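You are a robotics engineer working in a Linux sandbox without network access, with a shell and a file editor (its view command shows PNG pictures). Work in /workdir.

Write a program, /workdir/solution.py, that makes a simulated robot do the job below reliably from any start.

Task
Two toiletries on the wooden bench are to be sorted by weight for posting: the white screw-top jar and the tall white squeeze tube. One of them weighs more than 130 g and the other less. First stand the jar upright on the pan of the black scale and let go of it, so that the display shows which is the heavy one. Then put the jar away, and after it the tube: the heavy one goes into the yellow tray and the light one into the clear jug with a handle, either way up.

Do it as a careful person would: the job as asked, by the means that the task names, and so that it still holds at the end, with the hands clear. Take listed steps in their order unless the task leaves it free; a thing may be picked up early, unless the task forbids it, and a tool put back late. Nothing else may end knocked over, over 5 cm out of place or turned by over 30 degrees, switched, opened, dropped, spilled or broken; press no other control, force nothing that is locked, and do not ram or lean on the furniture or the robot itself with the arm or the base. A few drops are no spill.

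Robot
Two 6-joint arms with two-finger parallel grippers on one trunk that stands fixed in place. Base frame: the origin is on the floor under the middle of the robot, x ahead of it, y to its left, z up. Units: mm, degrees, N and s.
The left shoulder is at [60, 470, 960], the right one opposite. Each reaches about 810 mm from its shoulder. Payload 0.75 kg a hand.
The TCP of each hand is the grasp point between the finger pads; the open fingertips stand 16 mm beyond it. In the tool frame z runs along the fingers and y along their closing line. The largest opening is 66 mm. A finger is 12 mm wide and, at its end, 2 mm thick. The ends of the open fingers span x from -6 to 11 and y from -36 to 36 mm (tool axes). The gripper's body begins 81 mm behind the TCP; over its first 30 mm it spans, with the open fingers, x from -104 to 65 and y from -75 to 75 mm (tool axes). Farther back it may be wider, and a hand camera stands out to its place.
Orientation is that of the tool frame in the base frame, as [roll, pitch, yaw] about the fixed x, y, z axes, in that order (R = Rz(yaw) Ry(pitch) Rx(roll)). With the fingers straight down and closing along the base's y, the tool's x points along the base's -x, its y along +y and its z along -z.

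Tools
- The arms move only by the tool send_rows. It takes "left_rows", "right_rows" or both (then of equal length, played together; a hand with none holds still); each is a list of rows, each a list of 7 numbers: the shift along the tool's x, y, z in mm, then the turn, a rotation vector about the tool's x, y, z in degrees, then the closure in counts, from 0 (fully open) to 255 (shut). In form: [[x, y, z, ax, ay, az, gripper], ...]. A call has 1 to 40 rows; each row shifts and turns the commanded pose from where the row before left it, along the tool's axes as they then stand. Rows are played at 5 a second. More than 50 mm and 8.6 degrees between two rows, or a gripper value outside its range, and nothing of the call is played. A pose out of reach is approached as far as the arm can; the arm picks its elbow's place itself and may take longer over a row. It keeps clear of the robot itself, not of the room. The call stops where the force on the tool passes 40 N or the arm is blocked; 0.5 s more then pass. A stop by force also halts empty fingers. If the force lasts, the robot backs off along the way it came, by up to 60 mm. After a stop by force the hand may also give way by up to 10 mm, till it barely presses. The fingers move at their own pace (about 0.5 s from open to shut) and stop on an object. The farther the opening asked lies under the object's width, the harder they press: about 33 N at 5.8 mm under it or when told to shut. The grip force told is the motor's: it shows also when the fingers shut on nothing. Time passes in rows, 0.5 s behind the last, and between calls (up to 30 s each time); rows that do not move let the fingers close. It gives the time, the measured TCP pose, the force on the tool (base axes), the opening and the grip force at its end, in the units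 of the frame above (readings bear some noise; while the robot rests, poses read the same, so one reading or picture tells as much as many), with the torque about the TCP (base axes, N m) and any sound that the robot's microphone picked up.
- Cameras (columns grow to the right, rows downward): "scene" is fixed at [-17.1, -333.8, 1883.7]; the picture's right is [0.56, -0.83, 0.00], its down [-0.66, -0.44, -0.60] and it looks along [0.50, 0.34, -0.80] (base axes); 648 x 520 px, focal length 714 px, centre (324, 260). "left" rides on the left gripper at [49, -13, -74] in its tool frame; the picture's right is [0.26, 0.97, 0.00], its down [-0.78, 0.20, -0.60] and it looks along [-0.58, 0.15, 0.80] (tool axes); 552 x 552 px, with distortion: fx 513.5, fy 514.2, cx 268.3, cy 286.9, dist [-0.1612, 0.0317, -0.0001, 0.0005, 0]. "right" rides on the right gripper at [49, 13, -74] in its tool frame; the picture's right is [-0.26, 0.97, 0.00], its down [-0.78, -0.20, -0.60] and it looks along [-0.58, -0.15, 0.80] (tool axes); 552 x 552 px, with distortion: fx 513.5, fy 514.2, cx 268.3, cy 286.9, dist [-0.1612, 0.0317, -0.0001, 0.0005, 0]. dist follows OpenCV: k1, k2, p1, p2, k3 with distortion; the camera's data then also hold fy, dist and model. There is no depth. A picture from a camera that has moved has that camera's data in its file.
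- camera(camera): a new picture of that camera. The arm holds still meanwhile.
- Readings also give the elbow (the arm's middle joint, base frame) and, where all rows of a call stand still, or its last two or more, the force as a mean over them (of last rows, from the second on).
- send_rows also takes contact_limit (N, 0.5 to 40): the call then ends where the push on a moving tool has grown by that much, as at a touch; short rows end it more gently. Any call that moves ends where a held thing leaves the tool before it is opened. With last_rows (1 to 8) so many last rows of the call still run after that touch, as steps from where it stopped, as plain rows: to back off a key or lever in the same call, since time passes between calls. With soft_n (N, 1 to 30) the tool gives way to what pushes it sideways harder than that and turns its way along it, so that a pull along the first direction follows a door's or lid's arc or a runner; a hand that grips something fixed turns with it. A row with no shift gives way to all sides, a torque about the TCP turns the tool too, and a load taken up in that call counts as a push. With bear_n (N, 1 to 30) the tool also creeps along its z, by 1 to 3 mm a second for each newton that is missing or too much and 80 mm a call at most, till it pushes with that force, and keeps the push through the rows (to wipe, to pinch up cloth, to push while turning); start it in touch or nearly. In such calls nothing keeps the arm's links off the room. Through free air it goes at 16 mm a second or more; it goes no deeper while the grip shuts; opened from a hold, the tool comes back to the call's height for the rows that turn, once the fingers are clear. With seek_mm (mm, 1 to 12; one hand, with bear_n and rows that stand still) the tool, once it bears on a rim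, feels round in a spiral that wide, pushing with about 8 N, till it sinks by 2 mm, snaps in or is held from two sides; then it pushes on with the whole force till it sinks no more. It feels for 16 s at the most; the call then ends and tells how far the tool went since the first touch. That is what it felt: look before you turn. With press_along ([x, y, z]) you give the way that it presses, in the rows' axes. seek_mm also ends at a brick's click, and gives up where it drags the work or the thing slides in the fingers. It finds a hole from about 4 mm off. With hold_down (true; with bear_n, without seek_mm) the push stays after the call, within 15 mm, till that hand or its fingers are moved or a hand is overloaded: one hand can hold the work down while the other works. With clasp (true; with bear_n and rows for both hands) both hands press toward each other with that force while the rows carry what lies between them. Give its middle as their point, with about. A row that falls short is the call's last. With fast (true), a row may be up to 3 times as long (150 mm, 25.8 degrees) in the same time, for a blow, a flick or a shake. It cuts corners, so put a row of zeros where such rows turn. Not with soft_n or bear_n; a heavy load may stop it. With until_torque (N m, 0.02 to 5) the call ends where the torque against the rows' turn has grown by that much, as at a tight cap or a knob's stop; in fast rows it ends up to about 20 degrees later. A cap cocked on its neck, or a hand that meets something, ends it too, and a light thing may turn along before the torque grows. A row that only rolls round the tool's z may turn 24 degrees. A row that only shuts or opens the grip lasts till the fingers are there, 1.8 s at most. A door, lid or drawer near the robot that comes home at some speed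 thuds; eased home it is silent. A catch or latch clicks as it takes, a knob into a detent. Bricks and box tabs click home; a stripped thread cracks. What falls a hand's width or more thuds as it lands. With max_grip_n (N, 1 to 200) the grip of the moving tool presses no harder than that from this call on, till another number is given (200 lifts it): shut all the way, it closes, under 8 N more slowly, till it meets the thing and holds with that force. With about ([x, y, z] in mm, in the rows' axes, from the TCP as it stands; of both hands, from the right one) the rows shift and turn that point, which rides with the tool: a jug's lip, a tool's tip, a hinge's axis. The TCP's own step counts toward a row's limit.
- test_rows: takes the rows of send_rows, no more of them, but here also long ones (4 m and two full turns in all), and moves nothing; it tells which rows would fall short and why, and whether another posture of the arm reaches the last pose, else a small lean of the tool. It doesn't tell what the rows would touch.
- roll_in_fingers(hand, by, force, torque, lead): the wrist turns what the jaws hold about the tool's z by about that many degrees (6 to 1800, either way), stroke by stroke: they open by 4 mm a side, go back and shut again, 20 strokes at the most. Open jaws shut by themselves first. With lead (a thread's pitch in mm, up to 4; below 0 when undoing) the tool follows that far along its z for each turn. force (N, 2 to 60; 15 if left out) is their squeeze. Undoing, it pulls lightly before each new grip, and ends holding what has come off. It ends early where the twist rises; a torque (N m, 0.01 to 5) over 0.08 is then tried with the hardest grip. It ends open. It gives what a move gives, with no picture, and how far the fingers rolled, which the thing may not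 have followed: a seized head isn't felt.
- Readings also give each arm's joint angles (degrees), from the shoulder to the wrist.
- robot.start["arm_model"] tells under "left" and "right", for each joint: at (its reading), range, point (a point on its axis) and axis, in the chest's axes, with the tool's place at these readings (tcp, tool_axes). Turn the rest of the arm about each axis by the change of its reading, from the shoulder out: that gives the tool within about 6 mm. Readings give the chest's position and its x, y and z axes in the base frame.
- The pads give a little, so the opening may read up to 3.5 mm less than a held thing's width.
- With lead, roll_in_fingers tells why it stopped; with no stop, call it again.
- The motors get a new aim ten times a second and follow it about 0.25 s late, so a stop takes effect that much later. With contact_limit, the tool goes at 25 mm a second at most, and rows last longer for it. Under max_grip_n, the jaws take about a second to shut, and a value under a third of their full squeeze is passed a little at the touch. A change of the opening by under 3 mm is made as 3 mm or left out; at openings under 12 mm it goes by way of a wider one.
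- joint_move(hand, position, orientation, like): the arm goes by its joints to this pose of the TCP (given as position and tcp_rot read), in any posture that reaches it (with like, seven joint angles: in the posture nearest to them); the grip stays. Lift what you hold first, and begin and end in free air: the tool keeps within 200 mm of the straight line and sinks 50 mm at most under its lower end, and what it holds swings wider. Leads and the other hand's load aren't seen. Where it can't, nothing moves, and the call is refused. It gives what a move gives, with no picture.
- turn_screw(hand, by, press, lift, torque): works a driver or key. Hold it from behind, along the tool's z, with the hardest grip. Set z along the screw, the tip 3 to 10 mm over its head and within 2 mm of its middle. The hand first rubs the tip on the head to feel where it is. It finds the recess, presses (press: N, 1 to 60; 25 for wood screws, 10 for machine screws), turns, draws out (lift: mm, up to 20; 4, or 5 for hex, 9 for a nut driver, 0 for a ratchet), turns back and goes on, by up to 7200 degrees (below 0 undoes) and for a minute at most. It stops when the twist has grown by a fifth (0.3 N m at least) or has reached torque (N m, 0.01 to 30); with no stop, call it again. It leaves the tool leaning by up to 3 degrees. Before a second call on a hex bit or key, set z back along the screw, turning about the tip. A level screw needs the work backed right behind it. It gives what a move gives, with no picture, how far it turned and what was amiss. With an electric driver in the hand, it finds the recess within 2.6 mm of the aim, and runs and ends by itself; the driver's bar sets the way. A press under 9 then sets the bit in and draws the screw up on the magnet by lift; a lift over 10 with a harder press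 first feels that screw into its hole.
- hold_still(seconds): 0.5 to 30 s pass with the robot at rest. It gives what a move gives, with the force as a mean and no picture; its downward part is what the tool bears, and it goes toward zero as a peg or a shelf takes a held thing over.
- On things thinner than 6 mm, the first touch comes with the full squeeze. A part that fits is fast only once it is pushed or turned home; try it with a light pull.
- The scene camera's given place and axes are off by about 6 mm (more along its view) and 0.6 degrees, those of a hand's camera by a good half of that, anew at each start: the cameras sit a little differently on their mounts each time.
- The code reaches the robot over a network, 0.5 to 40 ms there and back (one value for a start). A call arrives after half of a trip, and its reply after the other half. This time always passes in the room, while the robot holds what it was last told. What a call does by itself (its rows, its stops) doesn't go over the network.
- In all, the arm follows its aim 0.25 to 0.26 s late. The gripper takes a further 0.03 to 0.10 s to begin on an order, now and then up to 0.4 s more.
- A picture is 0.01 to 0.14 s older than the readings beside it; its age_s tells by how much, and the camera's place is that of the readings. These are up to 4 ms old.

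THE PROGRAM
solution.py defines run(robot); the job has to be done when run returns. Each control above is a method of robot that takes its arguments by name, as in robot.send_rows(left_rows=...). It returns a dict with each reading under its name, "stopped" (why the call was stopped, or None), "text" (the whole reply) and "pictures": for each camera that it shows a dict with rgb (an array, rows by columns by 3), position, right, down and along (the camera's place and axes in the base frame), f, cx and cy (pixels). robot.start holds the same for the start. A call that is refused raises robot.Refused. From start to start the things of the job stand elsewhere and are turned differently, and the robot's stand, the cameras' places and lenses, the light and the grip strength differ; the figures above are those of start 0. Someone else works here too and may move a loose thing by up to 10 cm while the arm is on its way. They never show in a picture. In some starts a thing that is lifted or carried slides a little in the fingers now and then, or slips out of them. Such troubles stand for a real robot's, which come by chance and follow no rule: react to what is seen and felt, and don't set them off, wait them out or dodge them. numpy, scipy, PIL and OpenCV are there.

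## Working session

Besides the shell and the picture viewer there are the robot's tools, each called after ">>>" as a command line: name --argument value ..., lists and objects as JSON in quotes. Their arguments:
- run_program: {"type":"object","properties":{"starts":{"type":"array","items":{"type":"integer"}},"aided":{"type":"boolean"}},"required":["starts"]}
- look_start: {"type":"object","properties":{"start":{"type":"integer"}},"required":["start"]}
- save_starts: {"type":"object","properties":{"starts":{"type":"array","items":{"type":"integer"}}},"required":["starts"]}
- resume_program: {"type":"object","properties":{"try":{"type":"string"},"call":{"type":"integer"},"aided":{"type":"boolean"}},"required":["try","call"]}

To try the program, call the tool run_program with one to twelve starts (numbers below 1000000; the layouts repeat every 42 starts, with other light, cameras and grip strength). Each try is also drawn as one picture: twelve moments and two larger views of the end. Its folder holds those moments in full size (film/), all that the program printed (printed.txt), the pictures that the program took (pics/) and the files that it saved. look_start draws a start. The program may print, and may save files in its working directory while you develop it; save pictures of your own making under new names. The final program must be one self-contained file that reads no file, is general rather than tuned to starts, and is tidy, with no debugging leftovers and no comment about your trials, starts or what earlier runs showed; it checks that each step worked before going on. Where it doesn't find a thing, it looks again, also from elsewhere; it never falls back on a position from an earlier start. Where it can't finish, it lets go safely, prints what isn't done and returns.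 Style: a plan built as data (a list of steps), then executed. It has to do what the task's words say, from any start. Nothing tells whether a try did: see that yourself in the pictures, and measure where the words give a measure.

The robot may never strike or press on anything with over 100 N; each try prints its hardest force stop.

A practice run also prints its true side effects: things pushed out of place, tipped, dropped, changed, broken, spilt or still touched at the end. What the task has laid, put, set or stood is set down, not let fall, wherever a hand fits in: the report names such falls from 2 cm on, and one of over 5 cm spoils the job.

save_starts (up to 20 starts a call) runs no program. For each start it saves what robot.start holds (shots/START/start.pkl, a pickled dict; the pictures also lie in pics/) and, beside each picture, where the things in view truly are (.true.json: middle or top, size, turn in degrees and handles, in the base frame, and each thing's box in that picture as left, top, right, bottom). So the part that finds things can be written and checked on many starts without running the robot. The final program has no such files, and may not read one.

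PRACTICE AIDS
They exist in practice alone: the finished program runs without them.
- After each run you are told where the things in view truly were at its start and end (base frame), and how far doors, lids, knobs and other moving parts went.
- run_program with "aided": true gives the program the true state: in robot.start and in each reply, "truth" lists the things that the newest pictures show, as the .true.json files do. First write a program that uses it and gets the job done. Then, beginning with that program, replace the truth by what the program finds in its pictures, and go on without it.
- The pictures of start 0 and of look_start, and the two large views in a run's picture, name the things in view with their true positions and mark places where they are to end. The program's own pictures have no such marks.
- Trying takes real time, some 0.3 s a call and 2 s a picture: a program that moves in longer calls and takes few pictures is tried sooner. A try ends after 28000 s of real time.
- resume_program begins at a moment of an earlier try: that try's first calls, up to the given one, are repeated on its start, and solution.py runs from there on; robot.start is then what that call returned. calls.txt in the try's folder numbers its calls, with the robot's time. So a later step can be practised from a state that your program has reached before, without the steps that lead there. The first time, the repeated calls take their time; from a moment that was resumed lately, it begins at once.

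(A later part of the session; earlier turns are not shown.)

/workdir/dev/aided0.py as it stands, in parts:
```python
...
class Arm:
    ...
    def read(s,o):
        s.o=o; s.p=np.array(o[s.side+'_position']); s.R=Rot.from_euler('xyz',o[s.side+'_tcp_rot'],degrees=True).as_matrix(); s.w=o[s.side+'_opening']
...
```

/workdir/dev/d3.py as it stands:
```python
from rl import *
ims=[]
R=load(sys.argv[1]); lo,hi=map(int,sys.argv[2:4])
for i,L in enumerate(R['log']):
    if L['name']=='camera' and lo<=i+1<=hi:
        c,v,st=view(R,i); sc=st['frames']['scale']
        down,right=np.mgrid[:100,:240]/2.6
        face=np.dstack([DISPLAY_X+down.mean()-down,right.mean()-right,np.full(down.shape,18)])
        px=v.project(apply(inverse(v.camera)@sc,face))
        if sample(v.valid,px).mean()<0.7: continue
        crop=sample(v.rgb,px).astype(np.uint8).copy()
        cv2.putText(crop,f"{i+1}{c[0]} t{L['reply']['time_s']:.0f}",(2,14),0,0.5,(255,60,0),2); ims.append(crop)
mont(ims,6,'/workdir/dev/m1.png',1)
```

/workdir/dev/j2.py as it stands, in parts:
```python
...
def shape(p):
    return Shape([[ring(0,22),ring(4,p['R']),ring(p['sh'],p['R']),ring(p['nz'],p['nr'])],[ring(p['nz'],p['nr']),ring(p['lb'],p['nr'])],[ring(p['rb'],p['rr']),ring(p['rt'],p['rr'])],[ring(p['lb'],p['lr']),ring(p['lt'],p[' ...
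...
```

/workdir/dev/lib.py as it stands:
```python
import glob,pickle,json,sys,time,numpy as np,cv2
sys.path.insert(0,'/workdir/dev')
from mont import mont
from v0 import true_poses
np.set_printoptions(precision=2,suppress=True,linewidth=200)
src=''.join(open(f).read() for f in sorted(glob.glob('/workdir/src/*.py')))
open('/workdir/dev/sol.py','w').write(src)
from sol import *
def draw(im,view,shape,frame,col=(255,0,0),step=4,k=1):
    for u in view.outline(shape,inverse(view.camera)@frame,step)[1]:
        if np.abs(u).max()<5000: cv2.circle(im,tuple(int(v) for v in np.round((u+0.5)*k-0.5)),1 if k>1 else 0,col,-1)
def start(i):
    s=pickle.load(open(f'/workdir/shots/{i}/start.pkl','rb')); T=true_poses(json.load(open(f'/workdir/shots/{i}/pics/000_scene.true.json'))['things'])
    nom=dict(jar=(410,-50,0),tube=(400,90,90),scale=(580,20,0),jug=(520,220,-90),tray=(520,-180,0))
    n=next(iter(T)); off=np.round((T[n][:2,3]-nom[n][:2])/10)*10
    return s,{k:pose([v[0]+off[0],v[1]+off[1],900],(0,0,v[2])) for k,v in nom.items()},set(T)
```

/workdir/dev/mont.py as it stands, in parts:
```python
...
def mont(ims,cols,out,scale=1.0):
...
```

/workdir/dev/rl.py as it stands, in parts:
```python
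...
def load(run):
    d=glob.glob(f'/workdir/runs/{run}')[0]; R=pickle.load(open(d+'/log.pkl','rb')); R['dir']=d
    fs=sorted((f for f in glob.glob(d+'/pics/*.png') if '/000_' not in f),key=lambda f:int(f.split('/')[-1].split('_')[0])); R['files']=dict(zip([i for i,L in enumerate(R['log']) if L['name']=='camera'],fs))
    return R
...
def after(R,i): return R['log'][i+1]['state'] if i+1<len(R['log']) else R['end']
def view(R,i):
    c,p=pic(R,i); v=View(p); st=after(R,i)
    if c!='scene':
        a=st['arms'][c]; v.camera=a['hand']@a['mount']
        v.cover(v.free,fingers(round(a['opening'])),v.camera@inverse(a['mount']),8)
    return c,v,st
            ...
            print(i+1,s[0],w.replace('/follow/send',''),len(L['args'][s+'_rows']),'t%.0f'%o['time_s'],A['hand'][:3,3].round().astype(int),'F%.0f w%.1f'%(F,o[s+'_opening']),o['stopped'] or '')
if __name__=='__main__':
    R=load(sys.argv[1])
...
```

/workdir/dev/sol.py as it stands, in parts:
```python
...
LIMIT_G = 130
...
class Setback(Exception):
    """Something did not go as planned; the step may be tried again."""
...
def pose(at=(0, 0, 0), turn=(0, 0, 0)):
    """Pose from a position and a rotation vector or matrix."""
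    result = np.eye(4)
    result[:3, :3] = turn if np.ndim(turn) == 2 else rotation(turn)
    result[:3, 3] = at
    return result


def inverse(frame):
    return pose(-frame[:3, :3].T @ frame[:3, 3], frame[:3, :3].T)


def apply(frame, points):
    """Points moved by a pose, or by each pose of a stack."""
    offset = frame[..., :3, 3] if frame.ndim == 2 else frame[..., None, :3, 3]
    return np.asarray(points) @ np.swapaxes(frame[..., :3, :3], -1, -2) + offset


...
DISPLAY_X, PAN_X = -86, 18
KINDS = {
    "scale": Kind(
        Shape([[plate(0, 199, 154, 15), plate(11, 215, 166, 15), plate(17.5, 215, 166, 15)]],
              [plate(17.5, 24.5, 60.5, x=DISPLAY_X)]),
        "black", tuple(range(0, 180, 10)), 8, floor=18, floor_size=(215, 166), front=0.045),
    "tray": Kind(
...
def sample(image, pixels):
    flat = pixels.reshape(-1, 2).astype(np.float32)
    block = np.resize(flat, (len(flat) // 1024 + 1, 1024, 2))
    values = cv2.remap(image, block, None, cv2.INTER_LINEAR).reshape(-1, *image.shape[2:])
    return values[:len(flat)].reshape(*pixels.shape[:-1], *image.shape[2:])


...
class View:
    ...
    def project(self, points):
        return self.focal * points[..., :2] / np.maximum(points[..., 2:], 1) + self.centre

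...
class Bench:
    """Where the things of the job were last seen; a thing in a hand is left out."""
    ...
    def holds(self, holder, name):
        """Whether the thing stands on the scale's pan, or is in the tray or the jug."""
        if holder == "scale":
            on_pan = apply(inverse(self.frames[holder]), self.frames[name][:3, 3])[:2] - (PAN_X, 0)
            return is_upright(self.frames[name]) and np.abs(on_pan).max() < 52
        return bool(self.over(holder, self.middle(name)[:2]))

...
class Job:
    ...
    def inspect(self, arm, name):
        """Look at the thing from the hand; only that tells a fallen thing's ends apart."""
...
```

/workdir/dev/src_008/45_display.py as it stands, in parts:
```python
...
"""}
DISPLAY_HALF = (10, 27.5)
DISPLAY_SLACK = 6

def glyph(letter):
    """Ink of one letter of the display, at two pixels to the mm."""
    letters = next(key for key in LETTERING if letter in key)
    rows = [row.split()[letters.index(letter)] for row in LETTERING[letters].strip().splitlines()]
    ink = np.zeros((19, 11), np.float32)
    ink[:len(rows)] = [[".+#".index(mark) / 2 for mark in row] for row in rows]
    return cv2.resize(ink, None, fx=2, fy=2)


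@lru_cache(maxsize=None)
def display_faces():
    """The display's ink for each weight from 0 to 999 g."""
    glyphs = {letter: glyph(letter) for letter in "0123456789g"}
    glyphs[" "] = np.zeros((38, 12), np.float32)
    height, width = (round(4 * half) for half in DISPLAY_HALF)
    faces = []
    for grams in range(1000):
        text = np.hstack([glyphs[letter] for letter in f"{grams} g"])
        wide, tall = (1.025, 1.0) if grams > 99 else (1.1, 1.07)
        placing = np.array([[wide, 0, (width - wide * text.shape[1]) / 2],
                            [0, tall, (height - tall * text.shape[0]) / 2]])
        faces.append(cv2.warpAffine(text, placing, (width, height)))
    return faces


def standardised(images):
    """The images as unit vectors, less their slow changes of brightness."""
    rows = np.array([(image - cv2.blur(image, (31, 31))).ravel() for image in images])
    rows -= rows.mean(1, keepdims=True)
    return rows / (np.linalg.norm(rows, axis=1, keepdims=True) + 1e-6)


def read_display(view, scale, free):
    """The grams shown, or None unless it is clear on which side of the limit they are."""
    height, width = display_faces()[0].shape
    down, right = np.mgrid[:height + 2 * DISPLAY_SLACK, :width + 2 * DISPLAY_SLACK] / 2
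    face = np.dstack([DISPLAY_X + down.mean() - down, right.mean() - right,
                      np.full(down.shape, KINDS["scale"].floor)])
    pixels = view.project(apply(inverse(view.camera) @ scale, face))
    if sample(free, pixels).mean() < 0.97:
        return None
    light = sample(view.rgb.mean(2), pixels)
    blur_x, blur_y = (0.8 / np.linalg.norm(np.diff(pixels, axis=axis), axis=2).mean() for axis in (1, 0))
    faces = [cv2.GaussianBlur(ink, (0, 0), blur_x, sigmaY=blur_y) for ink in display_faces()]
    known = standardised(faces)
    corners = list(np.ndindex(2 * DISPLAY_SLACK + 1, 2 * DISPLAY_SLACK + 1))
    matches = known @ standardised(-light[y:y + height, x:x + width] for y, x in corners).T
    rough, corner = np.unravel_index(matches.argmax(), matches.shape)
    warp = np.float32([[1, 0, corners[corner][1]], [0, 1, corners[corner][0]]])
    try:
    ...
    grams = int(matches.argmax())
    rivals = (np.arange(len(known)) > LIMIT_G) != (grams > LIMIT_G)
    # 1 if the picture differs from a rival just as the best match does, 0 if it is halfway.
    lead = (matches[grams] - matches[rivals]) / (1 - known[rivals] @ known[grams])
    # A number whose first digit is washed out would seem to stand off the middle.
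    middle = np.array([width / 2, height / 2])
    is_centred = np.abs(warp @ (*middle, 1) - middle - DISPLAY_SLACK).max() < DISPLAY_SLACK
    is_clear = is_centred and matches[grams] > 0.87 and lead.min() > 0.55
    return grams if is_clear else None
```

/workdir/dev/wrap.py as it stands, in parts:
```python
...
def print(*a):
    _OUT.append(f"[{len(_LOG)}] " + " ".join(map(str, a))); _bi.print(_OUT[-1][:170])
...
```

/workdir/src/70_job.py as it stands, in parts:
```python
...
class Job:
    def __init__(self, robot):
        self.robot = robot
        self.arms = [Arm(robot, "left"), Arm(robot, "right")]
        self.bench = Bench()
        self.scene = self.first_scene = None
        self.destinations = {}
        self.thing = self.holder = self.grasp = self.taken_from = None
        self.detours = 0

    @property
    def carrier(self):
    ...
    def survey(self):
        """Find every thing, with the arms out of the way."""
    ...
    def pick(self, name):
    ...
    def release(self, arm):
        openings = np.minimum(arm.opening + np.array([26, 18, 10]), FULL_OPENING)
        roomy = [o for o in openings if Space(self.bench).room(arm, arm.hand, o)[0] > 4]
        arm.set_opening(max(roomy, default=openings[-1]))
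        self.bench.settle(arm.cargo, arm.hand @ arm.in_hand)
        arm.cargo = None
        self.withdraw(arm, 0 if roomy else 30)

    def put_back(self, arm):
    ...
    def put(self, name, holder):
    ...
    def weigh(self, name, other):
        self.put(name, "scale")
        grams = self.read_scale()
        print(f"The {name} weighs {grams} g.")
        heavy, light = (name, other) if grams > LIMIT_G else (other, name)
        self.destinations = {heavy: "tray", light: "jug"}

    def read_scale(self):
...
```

View /workdir/dev/m1.png

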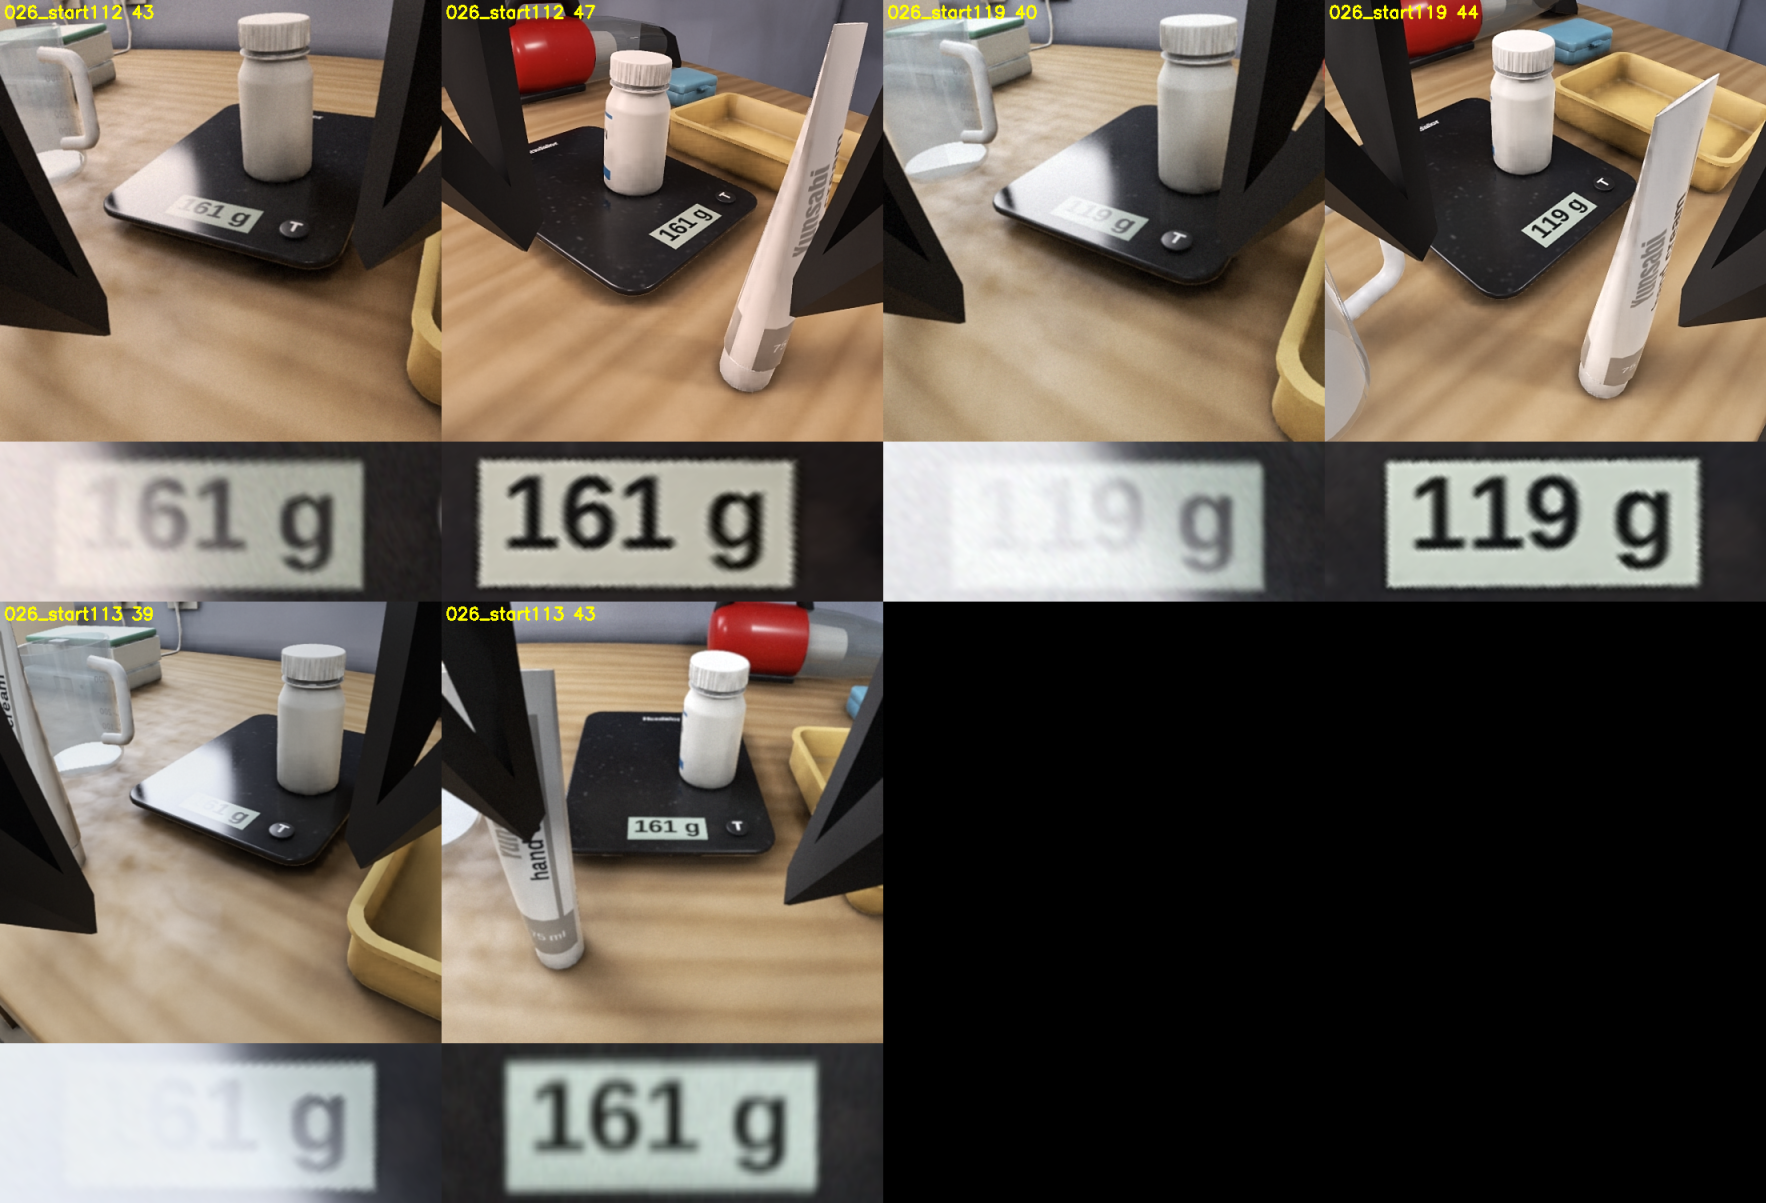

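```bash
cd /workdir/dev; sed -i "s/ t{L\['reply'\]\['time_s'\]:.0f}//" d3.py; python3 d3.py 026_start119 1 137 && echo ok
```

```text
ok
```

View /workdir/dev/m1.png

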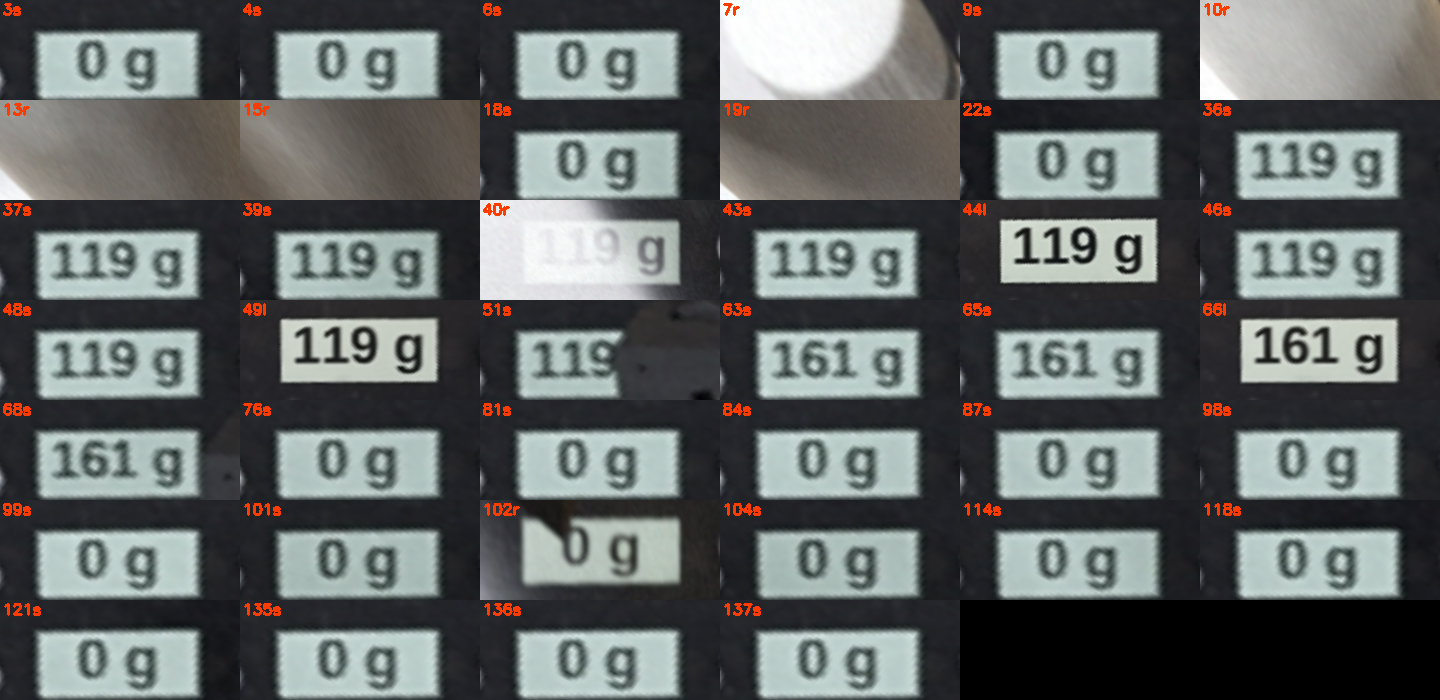

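```bash
cd /workdir/dev; cat > d4.py <<'E'
from rl import *
R=load('026_start119'); ims=[]
for i in (36,40,44,49,52,63,66):
    st=after(R,i-1)['frames']; print(i,(apply(inverse(st['scale']),st['jar'][:3,3])-(PAN_X,0,0)).round(1),st['scale'][:3,3].round(1))
for i in (40,44,49,66):
    c,v,st=view(R,i-1); u=v.project(apply(inverse(v.camera),st['frames']['jar'][:3,3]+(0,0,25))).astype(int)
    im=np.pad(v.rgb.astype(np.uint8),((120,120),(120,120),(0,0)))[u[1]:u[1]+240,u[0]:u[0]+240][::-1,::-1]
    ims.append(cv2.resize(im,None,fx=1.8,fy=1.8,interpolation=cv2.INTER_CUBIC))
mont(ims,4,'/workdir/dev/m1.png',1)
E
python3 d4.py; grep -n -i "pan\b" /workdir/shots/1/pics/*.true.json | head -3; python3 - <<'E'
import json,glob
seen=set()
for f in glob.glob('/workdir/shots/*/pics/*.true.json'):
    for x in json.load(open(f))['things']:
        if 'scale' in x['name'] and x['name'] not in seen: seen.add(x['name']); print(f.split('/')[3],x)
E
```

```text
36 [-32.6 -31.6  18. ] [581.9  19.7 900. ]
40 [-32.3 -31.3  18. ] [581.5  19.4 900. ]
44 [-32.2 -31.8  18. ] [581.5  19.8 900. ]
49 [-31.7 -33.   18. ] [581.5  19.8 900. ]
52 [-31.4 -33.   18. ] [581.5  19.8 900. ]
63 [-32.3 -37.4  18. ] [581.5  19.8 900. ]
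66 [-32.7 -38.5  18. ] [581.5  19.8 900. ]
/workdir/shots/1/pics/000_left.true.json:1:{"time_s": 0.0, "things": [{"name": "vitamin jar", "centre": [410.0, -50.0, 951.0], "size": [50.0, 50.0, 103.0], "yaw": 90.0, "tilt": 0, "foot_top_z": [900.0, 1003.0]}, {"name": "dosing scale pan", "top": [598.0, 20.0, 918.0], "size": [146.0, 140.0], "yaw": -90.0}, {"name": "pocket finds tray inside", "top": [520.0, -180.0, 904.0], "size": [176.0, 116.0], "yaw": -180.0}, {"name": "hand cream tube", "centre": [400.0, 90.0, 990.0], "size": [43.0, 31.0, 180.0], "yaw": 90.0, "tilt": 0, "foot_top_z": [900.0, 1080.0]}, {"name": "measuring jug", "centre": [520.0, 198.0, 963.0], "size": [139.0, 96.0, 125.0], "yaw": 90.0, "tilt": 0, "foot_top_z": [900.0, 1025.0]}, {"name": "door key", "centre": [340.0, 460.0, 901.0], "size": [50.0, 23.0, 2.0], "yaw": 130.0, "tilt": 0, "foot_top_z": [900.0, 902.0], "box": [176, 61, 257, 111]}, {"name": "coin", "centre": [340.0, 520.0, 901.0], "size": [24.0, 24.0, 2.0], "yaw": 90.0, "tilt": 0, "foot_top_z": [900.0, 902.0], "box": [288, 89, 327, 127]}, {"name": "coat button", "centre": [340.0, 590.0, 902.0], "size": [24.0, 23.0, 4.0], "yaw": 90.0, "tilt": 0, "foot_top_z": [900.0, 904.0], "box": [387, 123, 422, 158]}, {"name": "sorting bench right drawer", "centre": [499.0, 437.0, 781.0], "handles": [[298.0, 438.0, 799.0]], "moves": "slides", "axis": [-1.0, 0.0, 0.0], "now": 0.0, "shut_open": [0.0, 336.0], "box": [114, -16, 300, 45]}, {"name": "pocket finds tray", "centre": [520.0, -180.0, 920.0], "size": [200.0, 140.0, 40.0], "yaw": -180.0, "tilt": 0, "foot_top_z": [900.0, 940.0]}, {"name": "ultraviolet steriliser start button", "centre": [662.0, 390.0, 918.0], "handles": [[659.0, 390.0, 918.0]], "moves": "slides", "axis": [1.0, 0.0, 0.0], "now": -0.0, "shut_open":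 [0.0, 3.0], "box": [51, 402, 71, 419]}, {"name": "toothbrush", "centre": [564.0, 732.0, 906.0], "size": [12.0, 17.0, 184.0], "yaw": -158.0, "tilt": 90, "foot_top_z": [900.0, 912.0], "box": [348, 373, 456, 404]}]}
/workdir/shots/1/pics/000_right.true.json:1:{"time_s": 0.0, "things": [{"name": "vitamin jar", "centre": [410.0, -50.0, 951.0], "size": [50.0, 50.0, 103.0], "yaw": 90.0, "tilt": 0, "foot_top_z": [900.0, 1003.0]}, {"name": "dosing scale pan", "top": [598.0, 20.0, 918.0], "size": [146.0, 140.0], "yaw": -90.0}, {"name": "pocket finds tray inside", "top": [520.0, -180.0, 904.0], "size": [176.0, 116.0], "yaw": -180.0}, {"name": "hand cream tube", "centre": [400.0, 90.0, 990.0], "size": [43.0, 31.0, 180.0], "yaw": 90.0, "tilt": 0, "foot_top_z": [900.0, 1080.0]}, {"name": "measuring jug", "centre": [520.0, 198.0, 963.0], "size": [139.0, 96.0, 125.0], "yaw": 90.0, "tilt": 0, "foot_top_z": [900.0, 1025.0]}, {"name": "door key", "centre": [340.0, 460.0, 901.0], "size": [50.0, 23.0, 2.0], "yaw": 130.0, "tilt": 0, "foot_top_z": [900.0, 902.0]}, {"name": "coin", "centre": [340.0, 520.0, 901.0], "size": [24.0, 24.0, 2.0], "yaw": 90.0, "tilt": 0, "foot_top_z": [900.0, 902.0]}, {"name": "coat button", "centre": [340.0, 590.0, 902.0], "size": [24.0, 23.0, 4.0], "yaw": 90.0, "tilt": 0, "foot_top_z": [900.0, 904.0]}, {"name": "sorting bench right drawer", "centre": [499.0, 437.0, 781.0], "handles": [[298.0, 438.0, 799.0]], "moves": "slides", "axis": [-1.0, 0.0, 0.0], "now": 0.0, "shut_open": [0.0, 336.0]}, {"name": "pocket finds tray", "centre": [520.0, -180.0, 920.0], "size": [200.0, 140.0, 40.0], "yaw": -180.0, "tilt": 0, "foot_top_z": [900.0, 940.0]}, {"name": "ultraviolet steriliser start button", "centre": [662.0, 390.0, 918.0], "handles": [[659.0, 390.0, 918.0]], "moves": "slides",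 "axis": [1.0, 0.0, 0.0], "now": -0.0, "shut_open": [0.0, 3.0]}, {"name": "toothbrush", "centre": [564.0, 732.0, 906.0], "size": [12.0, 17.0, 184.0], "yaw": -158.0, "tilt": 90, "foot_top_z": [900.0, 912.0]}]}
/workdir/shots/1/pics/000_scene.true.json:1:{"time_s": 0.0, "things": [{"name": "vitamin jar", "centre": [410.0, -50.0, 951.0], "size": [50.0, 50.0, 103.0], "yaw": 90.0, "tilt": 0, "foot_top_z": [900.0, 1003.0], "box": [327, 227, 354, 265]}, {"name": "dosing scale pan", "top": [598.0, 20.0, 918.0], "size": [146.0, 140.0], "yaw": -90.0}, {"name": "pocket finds tray inside", "top": [520.0, -180.0, 904.0], "size": [176.0, 116.0], "yaw": -180.0}, {"name": "hand cream tube", "centre": [400.0, 90.0, 990.0], "size": [43.0, 31.0, 180.0], "yaw": 90.0, "tilt": 0, "foot_top_z": [900.0, 1080.0], "box": [305, 239, 322, 317]}, {"name": "measuring jug", "centre": [520.0, 198.0, 963.0], "size": [139.0, 96.0, 125.0], "yaw": 90.0, "tilt": 0, "foot_top_z": [900.0, 1025.0], "box": [179, 271, 244, 359]}, {"name": "door key", "centre": [340.0, 460.0, 901.0], "size": [50.0, 23.0, 2.0], "yaw": 130.0, "tilt": 0, "foot_top_z": [900.0, 902.0], "box": [229, 500, 245, 520]}, {"name": "coin", "centre": [340.0, 520.0, 901.0], "size": [24.0, 24.0, 2.0], "yaw": 90.0, "tilt": 0, "foot_top_z": [900.0, 902.0]}, {"name": "coat button", "centre": [340.0, 590.0, 902.0], "size": [24.0, 23.0, 4.0], "yaw": 90.0, "tilt": 0, "foot_top_z": [900.0, 904.0]}, {"name": "sorting bench right drawer", "centre": [499.0, 437.0, 781.0], "handles": [[298.0, 438.0, 799.0]], "moves": "slides", "axis": [-1.0, 0.0, 0.0], "now": 0.0, "shut_open": [0.0, 336.0], "box": [268, 471, 297, 520]}, {"name": "pocket finds tray", "centre": [520.0, -180.0, 920.0], "size": [200.0, 140.0, 40.0], "yaw": -180.0, "tilt": 0, "foot_top_z": [900.0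, 940.0], "box": [262, 152, 375, 226]}, {"name": "ultraviolet steriliser start button", "centre": [662.0, 390.0, 918.0], "handles": [[659.0, 390.0, 918.0]], "moves": "slides", "axis": [1.0, 0.0, 0.0], "now": -0.0, "shut_open": [0.0, 3.0], "box": [85, 380, 95, 391]}, {"name": "toothbrush", "centre": [564.0, 732.0, 906.0], "size": [12.0, 17.0, 184.0], "yaw": -158.0, "tilt": 90, "foot_top_z": [900.0, 912.0]}]}
3 {'name': 'dosing scale pan', 'top': [648.0, 20.0, 918.0], 'size': [146.0, 140.0], 'yaw': -90.0}
42 {'name': 'dosing scale tare button', 'centre': [494.0, -135.0, 919.0], 'handles': [[494.0, -135.0, 921.0]], 'moves': 'slides', 'axis': [0.0, 0.0, -1.0], 'now': -0.0, 'shut_open': [0.0, 2.0], 'box': [343, 381, 355, 392]}
42 {'name': 'dosing scale', 'centre': [580.0, -80.0, 909.0], 'size': [170.0, 220.0, 18.0], 'yaw': -90.0, 'tilt': 0, 'foot_top_z': [900.0, 918.0], 'box': [331, 327, 493, 461]}
```

View /workdir/dev/m1.png

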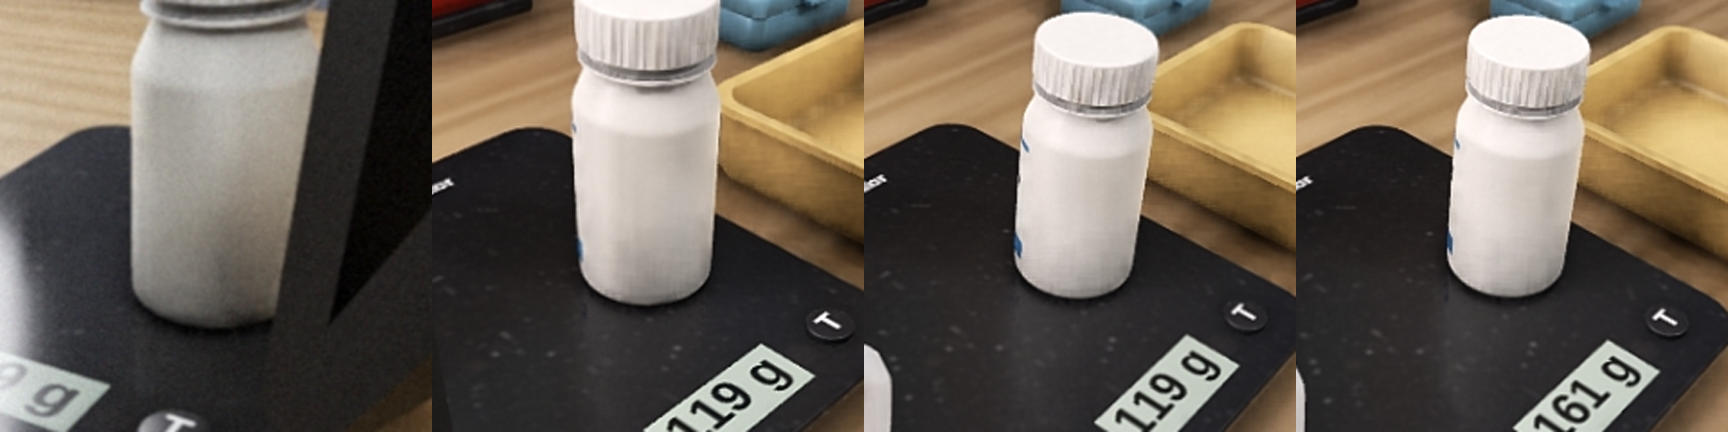

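```bash
cd /workdir/dev; cat > ds.py <<'E'
"""collect rectifiable display views with their true readings"""
from rl import *
import os
out=[]
for d in sorted(glob.glob('/workdir/runs/0*')):
    name=d.split('/')[-1]
    if name[:3]<'014' or not os.path.exists(d+'/log.pkl'): continue
    try: R=load(name)
    except Exception: continue
    for i,L in enumerate(R['log']):
        if L['name']!='camera': continue
        w=L['where']; c=L['args']['camera']; st=after(R,i)
        if 'scale' not in st['frames']: continue
        b=Bench(); b.frames=st['frames']
        if 'read_scale' in w: g=119 if name=='026_start119' else 161; kind='read' if c!='scene' else 'scene'
        elif 'inspect' in w and c!='scene' and i<12: g=0; kind='zero'
        elif 'inspect' in w and c!='scene' and 'jar' in b.frames and b.holds('scale','jar') and name[:3] in('017','019','022','026'): g=119 if name=='026_start119' and i<55 else 161; kind='insp'
        else: continue
        out.append((name,i,g,kind))
pickle.dump(out,open('ds.pkl','wb'))
import collections; print(collections.Counter((k,g) for _,_,g,k in out))
E
python3 ds.py; grep -l "89 g\|tube weighs" /workdir/runs/*/printed.txt | head -3; ls *.py | tr '\n' ' '
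```

```text
Counter({('scene', 161): 118, ('read', 161): 118, ('zero', 0): 43, ('insp', 161): 24, ('scene', 119): 2, ('read', 119): 2, ('insp', 119): 1})
aided0.py c1.py c2.py d1.py d2.py d3.py d4.py ds.py ev.py f1.py f1s.py f2.py f3.py f3s.py f4.py fr.py fr2.py g1.py g2.py g3.py g4.py g5.py ih.py ih2.py ih3.py ih4.py ih5.py ih6.py j1.py j2.py j3.py kin.py l1.py l2.py lib.py m2.py mont.py mp.py mv.py o1.py o2.py o3.py p1.py p10.py p2.py p3.py p4.py p5.py p6.py p7.py p8.py p9.py rl.py rp.py sol.py t1.py t2.py t3.py t4.py t5.py t6.py t7.py t8.py t9.py tab.py v0.py w1.py w2.py w3.py wrap.py x1.py x2.py x3.py x4.py x5.py 
```

```bash
cd /workdir; cp src/45_display.py dev/display_old.py; python3 - <<'E'
s=open('src/45_display.py').read()
a=s.index('DISPLAY_HALF ='); b=s.index('def glyph')
s=s[:a]+'''# Sizes on the display are in pixels, two to the mm.
DISPLAY_WINDOW, DISPLAY_BORDER, DISPLAY_SLACK = (49, 121), 5, 22


'''+s[b:]
s=s.replace('"""Ink of one letter of the display, at two pixels to the mm."""','"""Ink of one letter of the display."""')
a=s.index('@lru_cache(maxsize=None)\ndef display_faces')
s=s[:a]+'''@lru_cache(maxsize=None)
def display_faces():
    """The display's ink for each weight from 0 to 999 g, with the dark border of its window.

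    The border tells where the number begins, so that no digit can go missing unnoticed.
    """
    glyphs = {letter: glyph(letter) for letter in "0123456789g"}
    glyphs[" "] = np.zeros((38, 12), np.float32)
    height, width = DISPLAY_WINDOW
    faces = []
    for grams in range(1000):
        text = np.hstack([glyphs[letter] for letter in f"{grams} g"])
        wide, tall = (1.025, 1.0) if grams > 99 else (1.1, 1.07)
        placing = np.array([[wide, 0, (width - wide * text.shape[1]) / 2],
                            [0, tall, (height - tall * text.shape[0]) / 2]])
        faces.append(np.pad(cv2.warpAffine(text, placing, (width, height)), DISPLAY_BORDER, constant_values=1))
    return faces


def standardised(images):
    """The images as unit vectors, less their slow changes of brightness."""
    rows = np.array([(image - cv2.blur(image, (31, 31))).ravel() for image in images])
    rows -= rows.mean(1, keepdims=True)
    return rows / (np.linalg.norm(rows, axis=1, keepdims=True) + 1e-6)


def read_display(view, scale, free):
    """The grams shown, or None unless it is clear on which side of the limit they are."""
    height, width = display_faces()[0].shape
    down, right = np.mgrid[:height + 2 * DISPLAY_SLACK, :width + 2 * DISPLAY_SLACK] / 2
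    face = np.dstack([DISPLAY_X + down.mean() - down, right.mean() - right,
                      np.full(down.shape, KINDS["scale"].floor)])
    pixels = view.project(apply(inverse(view.camera) @ scale, face))
    dark = -sample(view.rgb.mean(2), pixels)
    blur_x, blur_y = (0.8 / np.linalg.norm(np.diff(pixels, axis=axis), axis=2).mean() for axis in (1, 0))
    faces = [cv2.GaussianBlur(ink, (0, 0), blur_x, sigmaY=blur_y) for ink in display_faces()]
    known = standardised(faces)
    corners = list(product(range(0, 2 * DISPLAY_SLACK + 1, 2), repeat=2))
    matches = known @ standardised(dark[y:y + height, x:x + width] for x, y in corners).T
    rough, corner = np.unravel_index(matches.argmax(), matches.shape)
    try:
        warp = cv2.findTransformECC(faces[rough], dark, np.float32(np.c_[np.eye(2), corners[corner]]))[1]
    except cv2.error:
        return None
    aligned, unhidden = (cv2.warpAffine(image, warp, (width, height), borderMode=cv2.BORDER_REPLICATE,
                                        flags=cv2.INTER_LINEAR | cv2.WARP_INVERSE_MAP)
                         for image in (dark, sample(free, pixels)))
    matches = known @ standardised([aligned])[0]
    grams = int(matches.argmax())
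    rivals = (np.arange(len(known)) > LIMIT_G) != (grams > LIMIT_G)
    # 1 if the picture differs from a rival just as the best match does, 0 if it is halfway.
    lead = (matches[grams] - matches[rivals]) / (1 - known[rivals] @ known[grams])
    is_clear = unhidden.mean() > 0.97 and matches[grams] > 0.87 and lead.min() > 0.55
    return grams if is_clear else None


'''
open('src/45_display.py','w').write(s)
E
cd dev; cat > dt.py <<'E'
from rl import *
import multiprocessing as mp, collections, inspect, sol
cv2.setNumThreads(1)
D=pickle.load(open('ds.pkl','rb'))
exec(inspect.getsource(read_display).replace('return grams if is_clear else None','return grams,is_clear,round(float(matches[grams]),3),round(float(lead.min()),2),round(float(unhidden.mean()),2),np.round(warp[:,2]-DISPLAY_SLACK),np.round(np.diag(warp),2)'))
SH=float(sys.argv[1]); KK=sys.argv[2].split(',')
def one(k):
    name,i,g,kind=D[k]; R=load(name); c,v,st=view(R,i); b=Bench(); b.frames=st['frames']; sc=b.frames['scale']
    rng=np.random.default_rng(k+int(SH*1000)); f=sc@pose((rng.uniform(-SH,SH)/2,rng.choice((-SH,SH)),0),(0,0,rng.normal(0,SH/6)))
    return (name,i+1,g,kind,read_display(v,f,b.unhidden(v,'scale',sc)))
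if __name__=='__main__':
    with mp.Pool(2) as P: R=P.map(one,[k for k in range(len(D)) if D[k][3] in KK],4)
    pickle.dump(R,open('dt.pkl','wb'))
    C=collections.Counter((r[3],r[2],None if not r[4] or not r[4][1] else r[4][0]) for r in R); print(sorted(C.items(),key=str))
    print('wrong side, best first:'); W=[r for r in R if r[4] and (r[4][0]>130)!=(r[2]>130)]
    for r in sorted(W,key=lambda r:-r[4][2])[:5]: print('  ',*r)
    ok=[r[4] for r in R if r[4] and r[4][0]==r[2]]; print('right: match pct',np.percentile([o[2] for o in ok],(5,15,30,50,90)),'lead',np.percentile([o[3] for o in ok],(5,15,30,50,90)),'shift',np.percentile([abs(o[5]).max() for o in ok],(50,90,100)))
E
export OMP_NUM_THREADS=1 OPENBLAS_NUM_THREADS=1; time python3 dt.py 0 read,zero,insp; python3 dt.py 0 scene
```

```text
[(('insp', 119, 119), 1), (('insp', 161, 161), 1), (('insp', 161, None), 23), (('read', 119, 119), 1), (('read', 119, None), 1), (('read', 161, 161), 61), (('read', 161, None), 57), (('zero', 0, None), 43)]
wrong side, best first:
   021_start55 68 161 read (4, np.False_, 0.668, 0.05, 1.0, array([70., -0.], dtype=float32), array([0.35, 1.43], dtype=float32))
   021_start52 39 161 read (9, np.False_, 0.663, 0.05, 1.0, array([100.,   1.], dtype=float32), array([0.23, 1.44], dtype=float32))
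   017_start37 40 161 read (9, np.False_, 0.657, 0.04, 1.0, array([101.,   1.], dtype=float32), array([0.22, 1.43], dtype=float32))
   020_start51 39 161 read (1, np.False_, 0.646, 0.07, 1.0, array([116.,   2.], dtype=float32), array([0.1 , 1.43], dtype=float32))
   026_start123 48 161 insp (7, np.False_, 0.631, 0.03, 0.97, array([-20.,  -3.], dtype=float32), array([1.15, 1.44], dtype=float32))
right: match pct [0.88 0.93 0.97 0.98 0.98] lead [0.55 0.92 0.96 0.99 1.05] shift [ 1.  2. 10.]
[(('scene', 119, 119), 2), (('scene', 161, 161), 65), (('scene', 161, None), 53)]
wrong side, best first:
   019_start41 45 161 scene (61, np.False_, 0.891, 0.49, 1.0, array([-11.,   5.], dtype=float32), array([0.86, 1.04], dtype=float32))
   019_start48 65 161 scene (6, np.False_, 0.837, 0.25, 1.0, array([-1., -6.], dtype=float32), array([0.7 , 1.08], dtype=float32))
   019_start48 61 161 scene (6, np.False_, 0.835, 0.26, 1.0, array([ 1., -6.], dtype=float32), array([0.7 , 1.08], dtype=float32))
   019_start41 41 161 scene (1, np.False_, 0.829, 0.29, 1.0, array([6., 3.], dtype=float32), array([0.71, 1.07], dtype=float32))
   021_start51 42 161 scene (6, np.False_, 0.442, 0.23, 1.0, array([ 24., -10.], dtype=float32), array([0.61, 1.18], dtype=float32))
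right: match pct [0.9  0.92 0.94 0.95 0.96] lead [0.37 0.46 0.56 0.67 0.88] shift [10. 19. 24.]
real	0m22.068s
user	0m39.162s
sys	0m3.395s
```

```bash
cd /workdir; python3 - <<'E'
def sub(f,a,b):
    s=open('src/'+f).read(); assert s.count(a)==1,(f,a,s.count(a)); open('src/'+f,'w').write(s.replace(a,b))
sub('45_display.py','''    is_clear = unhidden.mean() > 0.97 and matches[grams] > 0.87 and lead.min() > 0.55
''','''    is_whole = unhidden.mean() > 0.97 and np.abs(np.diag(warp) - 1).max() < 0.1
    is_clear = is_whole and matches[grams] > 0.87 and lead.min() > 0.55
''')
sub('45_display.py','''        faces.append(np.pad(cv2.warpAffine(text, placing, (width, height)), DISPLAY_BORDER, constant_values=1))
''','''        window = cv2.warpAffine(text, placing, (width, height))
        faces.append(np.pad(window, DISPLAY_BORDER, constant_values=1))
''')
E
cd dev; sed -i "s/        elif 'inspect' in w and c!='scene' and i<12: g=0; kind='zero'/        elif ('inspect' in w or 'watch_cargo' in w) and c!='scene' and 'jar' in b.frames and b.holds('tray','jar') and name[:3] in('017','019','022','026'): g=0; kind='zero'/" ds.py; python3 ds.py; export OMP_NUM_THREADS=1 OPENBLAS_NUM_THREADS=1; python3 dt.py 0 read,zero; python3 - <<'E'
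import pickle,collections
R=pickle.load(open('dt.pkl','rb')); by=collections.defaultdict(list)
for r in R:
    if r[3]=='read': by[r[0]].append(r)
print(len(by),'runs; none accepted:')
for k,v in by.items():
    if not any(r[4] and r[4][1] for r in v): print('  ',k,[(r[1],r[4]) for r in v])
print('112',by['026_start112'])
print([ (r[4][0],r[4][2],r[4][3],r[4][4]) for r in R if r[3]=='zero' and r[4] and r[4][4]>0.9][:30])
E
python3 dt.py 4 read; python3 dt.py 8 read; python3 dt.py 14 read
```

```text
Counter({('zero', 0): 224, ('scene', 161): 118, ('read', 161): 118, ('insp', 161): 24, ('scene', 119): 2, ('read', 119): 2, ('insp', 119): 1})
[(('read', 119, 119), 1), (('read', 119, None), 1), (('read', 161, 161), 61), (('read', 161, None), 57), (('zero', 0, 0), 1), (('zero', 0, None), 223)]
wrong side, best first:
   021_start55 68 161 read (4, np.False_, 0.668, 0.05, 1.0, array([70., -0.], dtype=float32), array([0.35, 1.43], dtype=float32))
   021_start52 39 161 read (9, np.False_, 0.663, 0.05, 1.0, array([100.,   1.], dtype=float32), array([0.23, 1.44], dtype=float32))
   017_start37 40 161 read (9, np.False_, 0.657, 0.04, 1.0, array([101.,   1.], dtype=float32), array([0.22, 1.43], dtype=float32))
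   020_start51 39 161 read (1, np.False_, 0.646, 0.07, 1.0, array([116.,   2.], dtype=float32), array([0.1 , 1.43], dtype=float32))
   018_start28 39 161 read (5, np.False_, 0.596, 0.02, 1.0, array([82.,  0.], dtype=float32), array([0.37, 1.46], dtype=float32))
right: match pct [0.64 0.81 0.97 0.98 0.98] lead [0.75 0.88 0.94 0.99 1.05] shift [ 2.  3. 32.]
64 runs; none accepted:
   022_start108 [(66, (161, np.False_, 0.842, 0.82, 1.0, array([ 2., -0.], dtype=float32), array([0.99, 0.98], dtype=float32)))]
   022_start111 [(39, (361, np.False_, 0.817, 0.28, 1.0, array([-3.,  3.], dtype=float32), array([1.02, 1.01], dtype=float32)))]
112 [('026_start112', 43, 161, 'read', None), ('026_start112', 47, 161, 'read', (161, np.True_, 0.973, 1.08, 1.0, array([-10.,   1.], dtype=float32), array([0.99, 0.99], dtype=float32)))]
[(0, 0.977, 0.97, 1.0)]
[(('read', 119, 119), 1), (('read', 119, None), 1), (('read', 161, 161), 61), (('read', 161, None), 57)]
wrong side, best first:
   019_start40 39 161 read (9, np.False_, 0.662, 0.03, 1.0, array([110.,  -1.], dtype=float32), array([0.23, 1.44], dtype=float32))
   026_start115 38 161 read (9, np.False_, 0.66, 0.09, 1.0, array([90.,  2.], dtype=float32), array([0.23, 1.43], dtype=float32))
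   019_start46 39 161 read (4, np.False_, 0.655, 0.13, 1.0, array([96.,  8.], dtype=float32), array([0.01, 0.95], dtype=float32))
   019_start38 39 161 read (9, np.False_, 0.651, 0.01, 1.0, array([96., -1.], dtype=float32), array([0.22, 1.45], dtype=float32))
   026_start116 42 161 read (7, np.False_, 0.649, 0.01, 1.0, array([18.,  2.], dtype=float32), array([0.79, 1.43], dtype=float32))
right: match pct [0.91 0.97 0.97 0.98 0.98] lead [0.87 0.93 0.97 1.   1.05] shift [ 8. 10. 18.]
[(('read', 119, 119), 1), (('read', 119, None), 1), (('read', 161, 161), 58), (('read', 161, None), 60)]
wrong side, best first:
   026_start117 42 161 read (30, np.False_, 0.729, 0.17, 1.0, array([-25.,  -5.], dtype=float32), array([1.05, 0.99], dtype=float32))
   026_start115 38 161 read (4, np.False_, 0.665, 0.07, 1.0, array([120.,   0.], dtype=float32), array([0.07, 1.44], dtype=float32))
   019_start45 38 161 read (5, np.False_, 0.664, 0.14, 1.0, array([52., -7.], dtype=float32), array([0.52, 1.5 ], dtype=float32))
   021_start52 39 161 read (9, np.False_, 0.662, 0.04, 1.0, array([82., -6.], dtype=float32), array([0.22, 1.43], dtype=float32))
   020_start53 40 161 read (1, np.False_, 0.661, 0.0, 1.0, array([60., -6.], dtype=float32), array([0.38, 1.42], dtype=float32))
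right: match pct [0.91 0.97 0.97 0.98 0.98] lead [0.85 0.93 0.97 1.   1.04] shift [16. 21. 26.]
[(('read', 119, None), 2), (('read', 161, 161), 31), (('read', 161, None), 87)]
wrong side, best first:
   019_start42 39 161 read (11, np.False_, 0.845, 0.48, 1.0, array([ -5., -10.], dtype=float32), array([0.81, 1.  ], dtype=float32))
   026_start114 40 161 read (11, np.False_, 0.84, 0.48, 1.0, array([-5., -7.], dtype=float32), array([0.81, 1.  ], dtype=float32))
   017_start36 40 161 read (11, np.False_, 0.826, 0.54, 1.0, array([-2., 11.], dtype=float32), array([0.81, 0.99], dtype=float32))
   017_start29 40 161 read (4, np.False_, 0.75, 0.57, 1.0, array([50., -2.], dtype=float32), array([0.35, 0.98], dtype=float32))
   022_start104 43 161 read (34, np.False_, 0.734, 0.24, 1.0, array([-23.,   6.], dtype=float32), array([1.03, 1.  ], dtype=float32))
right: match pct [0.88 0.92 0.97 0.98 0.98] lead [0.68 0.86 0.94 0.98 1.05] shift [23. 25. 26.]
```

```bash
cd /workdir; python3 - <<'E'
def sub(f,a,b):
    s=open('src/'+f).read(); assert s.count(a)==1,(f,a,s.count(a)); open('src/'+f,'w').write(s.replace(a,b))
sub('70_job.py','''        self.put(name, "scale")
        grams = self.read_scale()
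        print(f"The {name} weighs {grams} g.")
        heavy, light = (name, other) if grams > LIMIT_G else (other, name)
        self.destinations = {heavy: "tray", light: "jug"}
''','''        """A badly seated thing may read too low, so a low reading must recur once it is stood afresh."""
        for _ in range(4):
            self.put(name, "scale")
            grams = self.grams_by_seat[self.seats] = self.read_scale()
            print(f"The scale shows {grams} g for the {name}.")
            if grams > LIMIT_G or sum(abs(grams - shown) < 3 for shown in self.grams_by_seat.values()) > 1:
                heavy, light = (name, other) if grams > LIMIT_G else (other, name)
                self.destinations = {heavy: "tray", light: "jug"}
                return
            self.survey()
            self.pick(name)
        raise Setback("the scale's readings do not agree")
''')
sub('70_job.py','''        self.detours = 0

''','''        self.detours = self.seats = 0
        self.grams_by_seat = {}

''')
sub('70_job.py','''        arm.cargo = None
        self.withdraw''','''        arm.cargo = None
        self.seats += 1
        self.withdraw''')
E
cd dev; python3 rl.py 026_start112 b 48 125 | grep -v "scene  $" | grep -v sink_onto | cut -c1-120
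```

```text
48 l survey/park/travel/follow 27 t82 [ 164  697 1157] F10 w66.0 
50 r choose_hand/inspect/travel/follow 25 t89 [ 455 -126 1082] F21 w65.7 
52 right [ 453. -134. 1083.] 
53 r put/pick/travel/follow 8 t92 [ 568  -84 1046] F7 w65.7 
55 right [ 568.  -85. 1049.] 
56 r put/pick/go_straight/follow 5 t94 [ 593  -62 1003] F21 w65.7 
57 r put/pick/go_straight/follow 1 t95 [ 596  -62 1005] F23 w65.7 
58 right [ 596.  -63. 1006.] 
59 r put/pick/go_straight/follow 6 t97 [625 -36 979] F27 w65.7 
60 r put/pick/go_straight/follow 1 t98 [626 -37 979] F28 w65.7 
61 r put/pick/go_straight/follow 1 t98 [626 -37 979] F27 w65.7 
62 right [627. -36. 982.] 
63 r pick/grip_and_lift/grip/set_opening 2 t100 [628 -36 981] F24 w47.9 
64 r pick/grip_and_lift/go_straight/follow 5 t101 [ 622  -40 1026] F11 w47.9 
66 right [ 621.  -38. 1029.] 
67 r put/set_down/travel/follow 18 t106 [ 462 -105  992] F4 w47.9 
68 r put/set_down/go_straight/follow 1 t107 [ 464 -107  990] F3 w47.9 
70 right [ 465. -111.  989.] 
81 r put/set_down/release/set_opening 2 t116 [ 465 -107  962] F4 w65.7 
82 r release/withdraw/go_straight/follow 8 t119 [ 401 -147 1035] F15 w65.7 
83 r survey/park/travel/follow 27 t124 [ 183 -694 1141] F9 w65.7 
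85 l choose_hand/inspect/travel/follow 30 t133 [ 327   30 1069] F20 w66.0 
87 left [ 328.   25. 1066.] 
88 l put/pick/travel/follow 6 t137 [ 412  -59 1065] F8 w66.0 
90 left [ 410.  -57. 1064.] 
91 l put/pick/go_straight/follow 4 t139 [ 431  -86 1036] F17 w66.0 
92 l put/pick/go_straight/follow 1 t140 [ 437  -84 1035] F20 w66.0 
93 left [ 436.  -83. 1033.] 
94 l put/pick/go_straight/follow 6 t142 [ 464 -107 1001] F32 w66.0 
95 left [ 464. -106. 1000.] 
96 l pick/grip_and_lift/grip/set_opening 2 t143 [ 465 -107 1002] F33 w42.9 
97 l pick/grip_and_lift/go_straight/follow 5 t144 [ 462  -98 1035] F11 w42.9 
99 left [ 462.  -97. 1034.] 
100 l go_straight/follow 4 t147 [ 455  -88 1078] F28 w42.9 
102 left [ 455.  -87. 1078.] 
103 l put/set_down/travel/follow 33 t155 [ 563  250 1163] F23 w42.9 
104 l put/set_down/go_straight/follow 1 t156 [ 563  251 1160] F15 w42.9 
106 left [ 564.  248. 1159.] 
107 l put/set_down/go_straight/follow 7 t159 [ 566  253 1098] F21 w42.9 
109 left [ 566.  253. 1097.] 
110 l put/set_down/go_straight/follow 7 t162 [ 567  253 1038] F6 w42.9 
112 left [ 567.  254. 1036.] 
113 l put/set_down/go_straight/follow 5 t164 [ 567  252 1026] F12 w42.9 
114 l put/set_down/go_straight/follow 1 t165 [ 567  252 1025] F15 w42.9 
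115 l put/set_down/go_straight/follow 1 t165 [ 567  252 1025] F21 w42.9 
116 l put/set_down/go_straight/follow 1 t166 [ 567  252 1025] F19 w42.9 
117 l put/set_down/release/set_opening 2 t172 [ 566  251 1026] F21 w48.2 
118 l release/withdraw/go_straight/follow 5 t173 [ 565  250 1055] F10 w52.8 
119 l release/withdraw/go_straight/follow 8 t175 [ 497  280 1124] F15 w52.8 
120 l set_down/release/withdraw/set_opening 2 t177 [ 496  280 1124] F3 w66.0 
121 l survey/park/travel/follow 18 t181 [ 166  696 1150] F11 w66.0 
124 r choose_hand/inspect/travel/follow 26 t188 [ 320  -87 1127] F21 w65.7 
```

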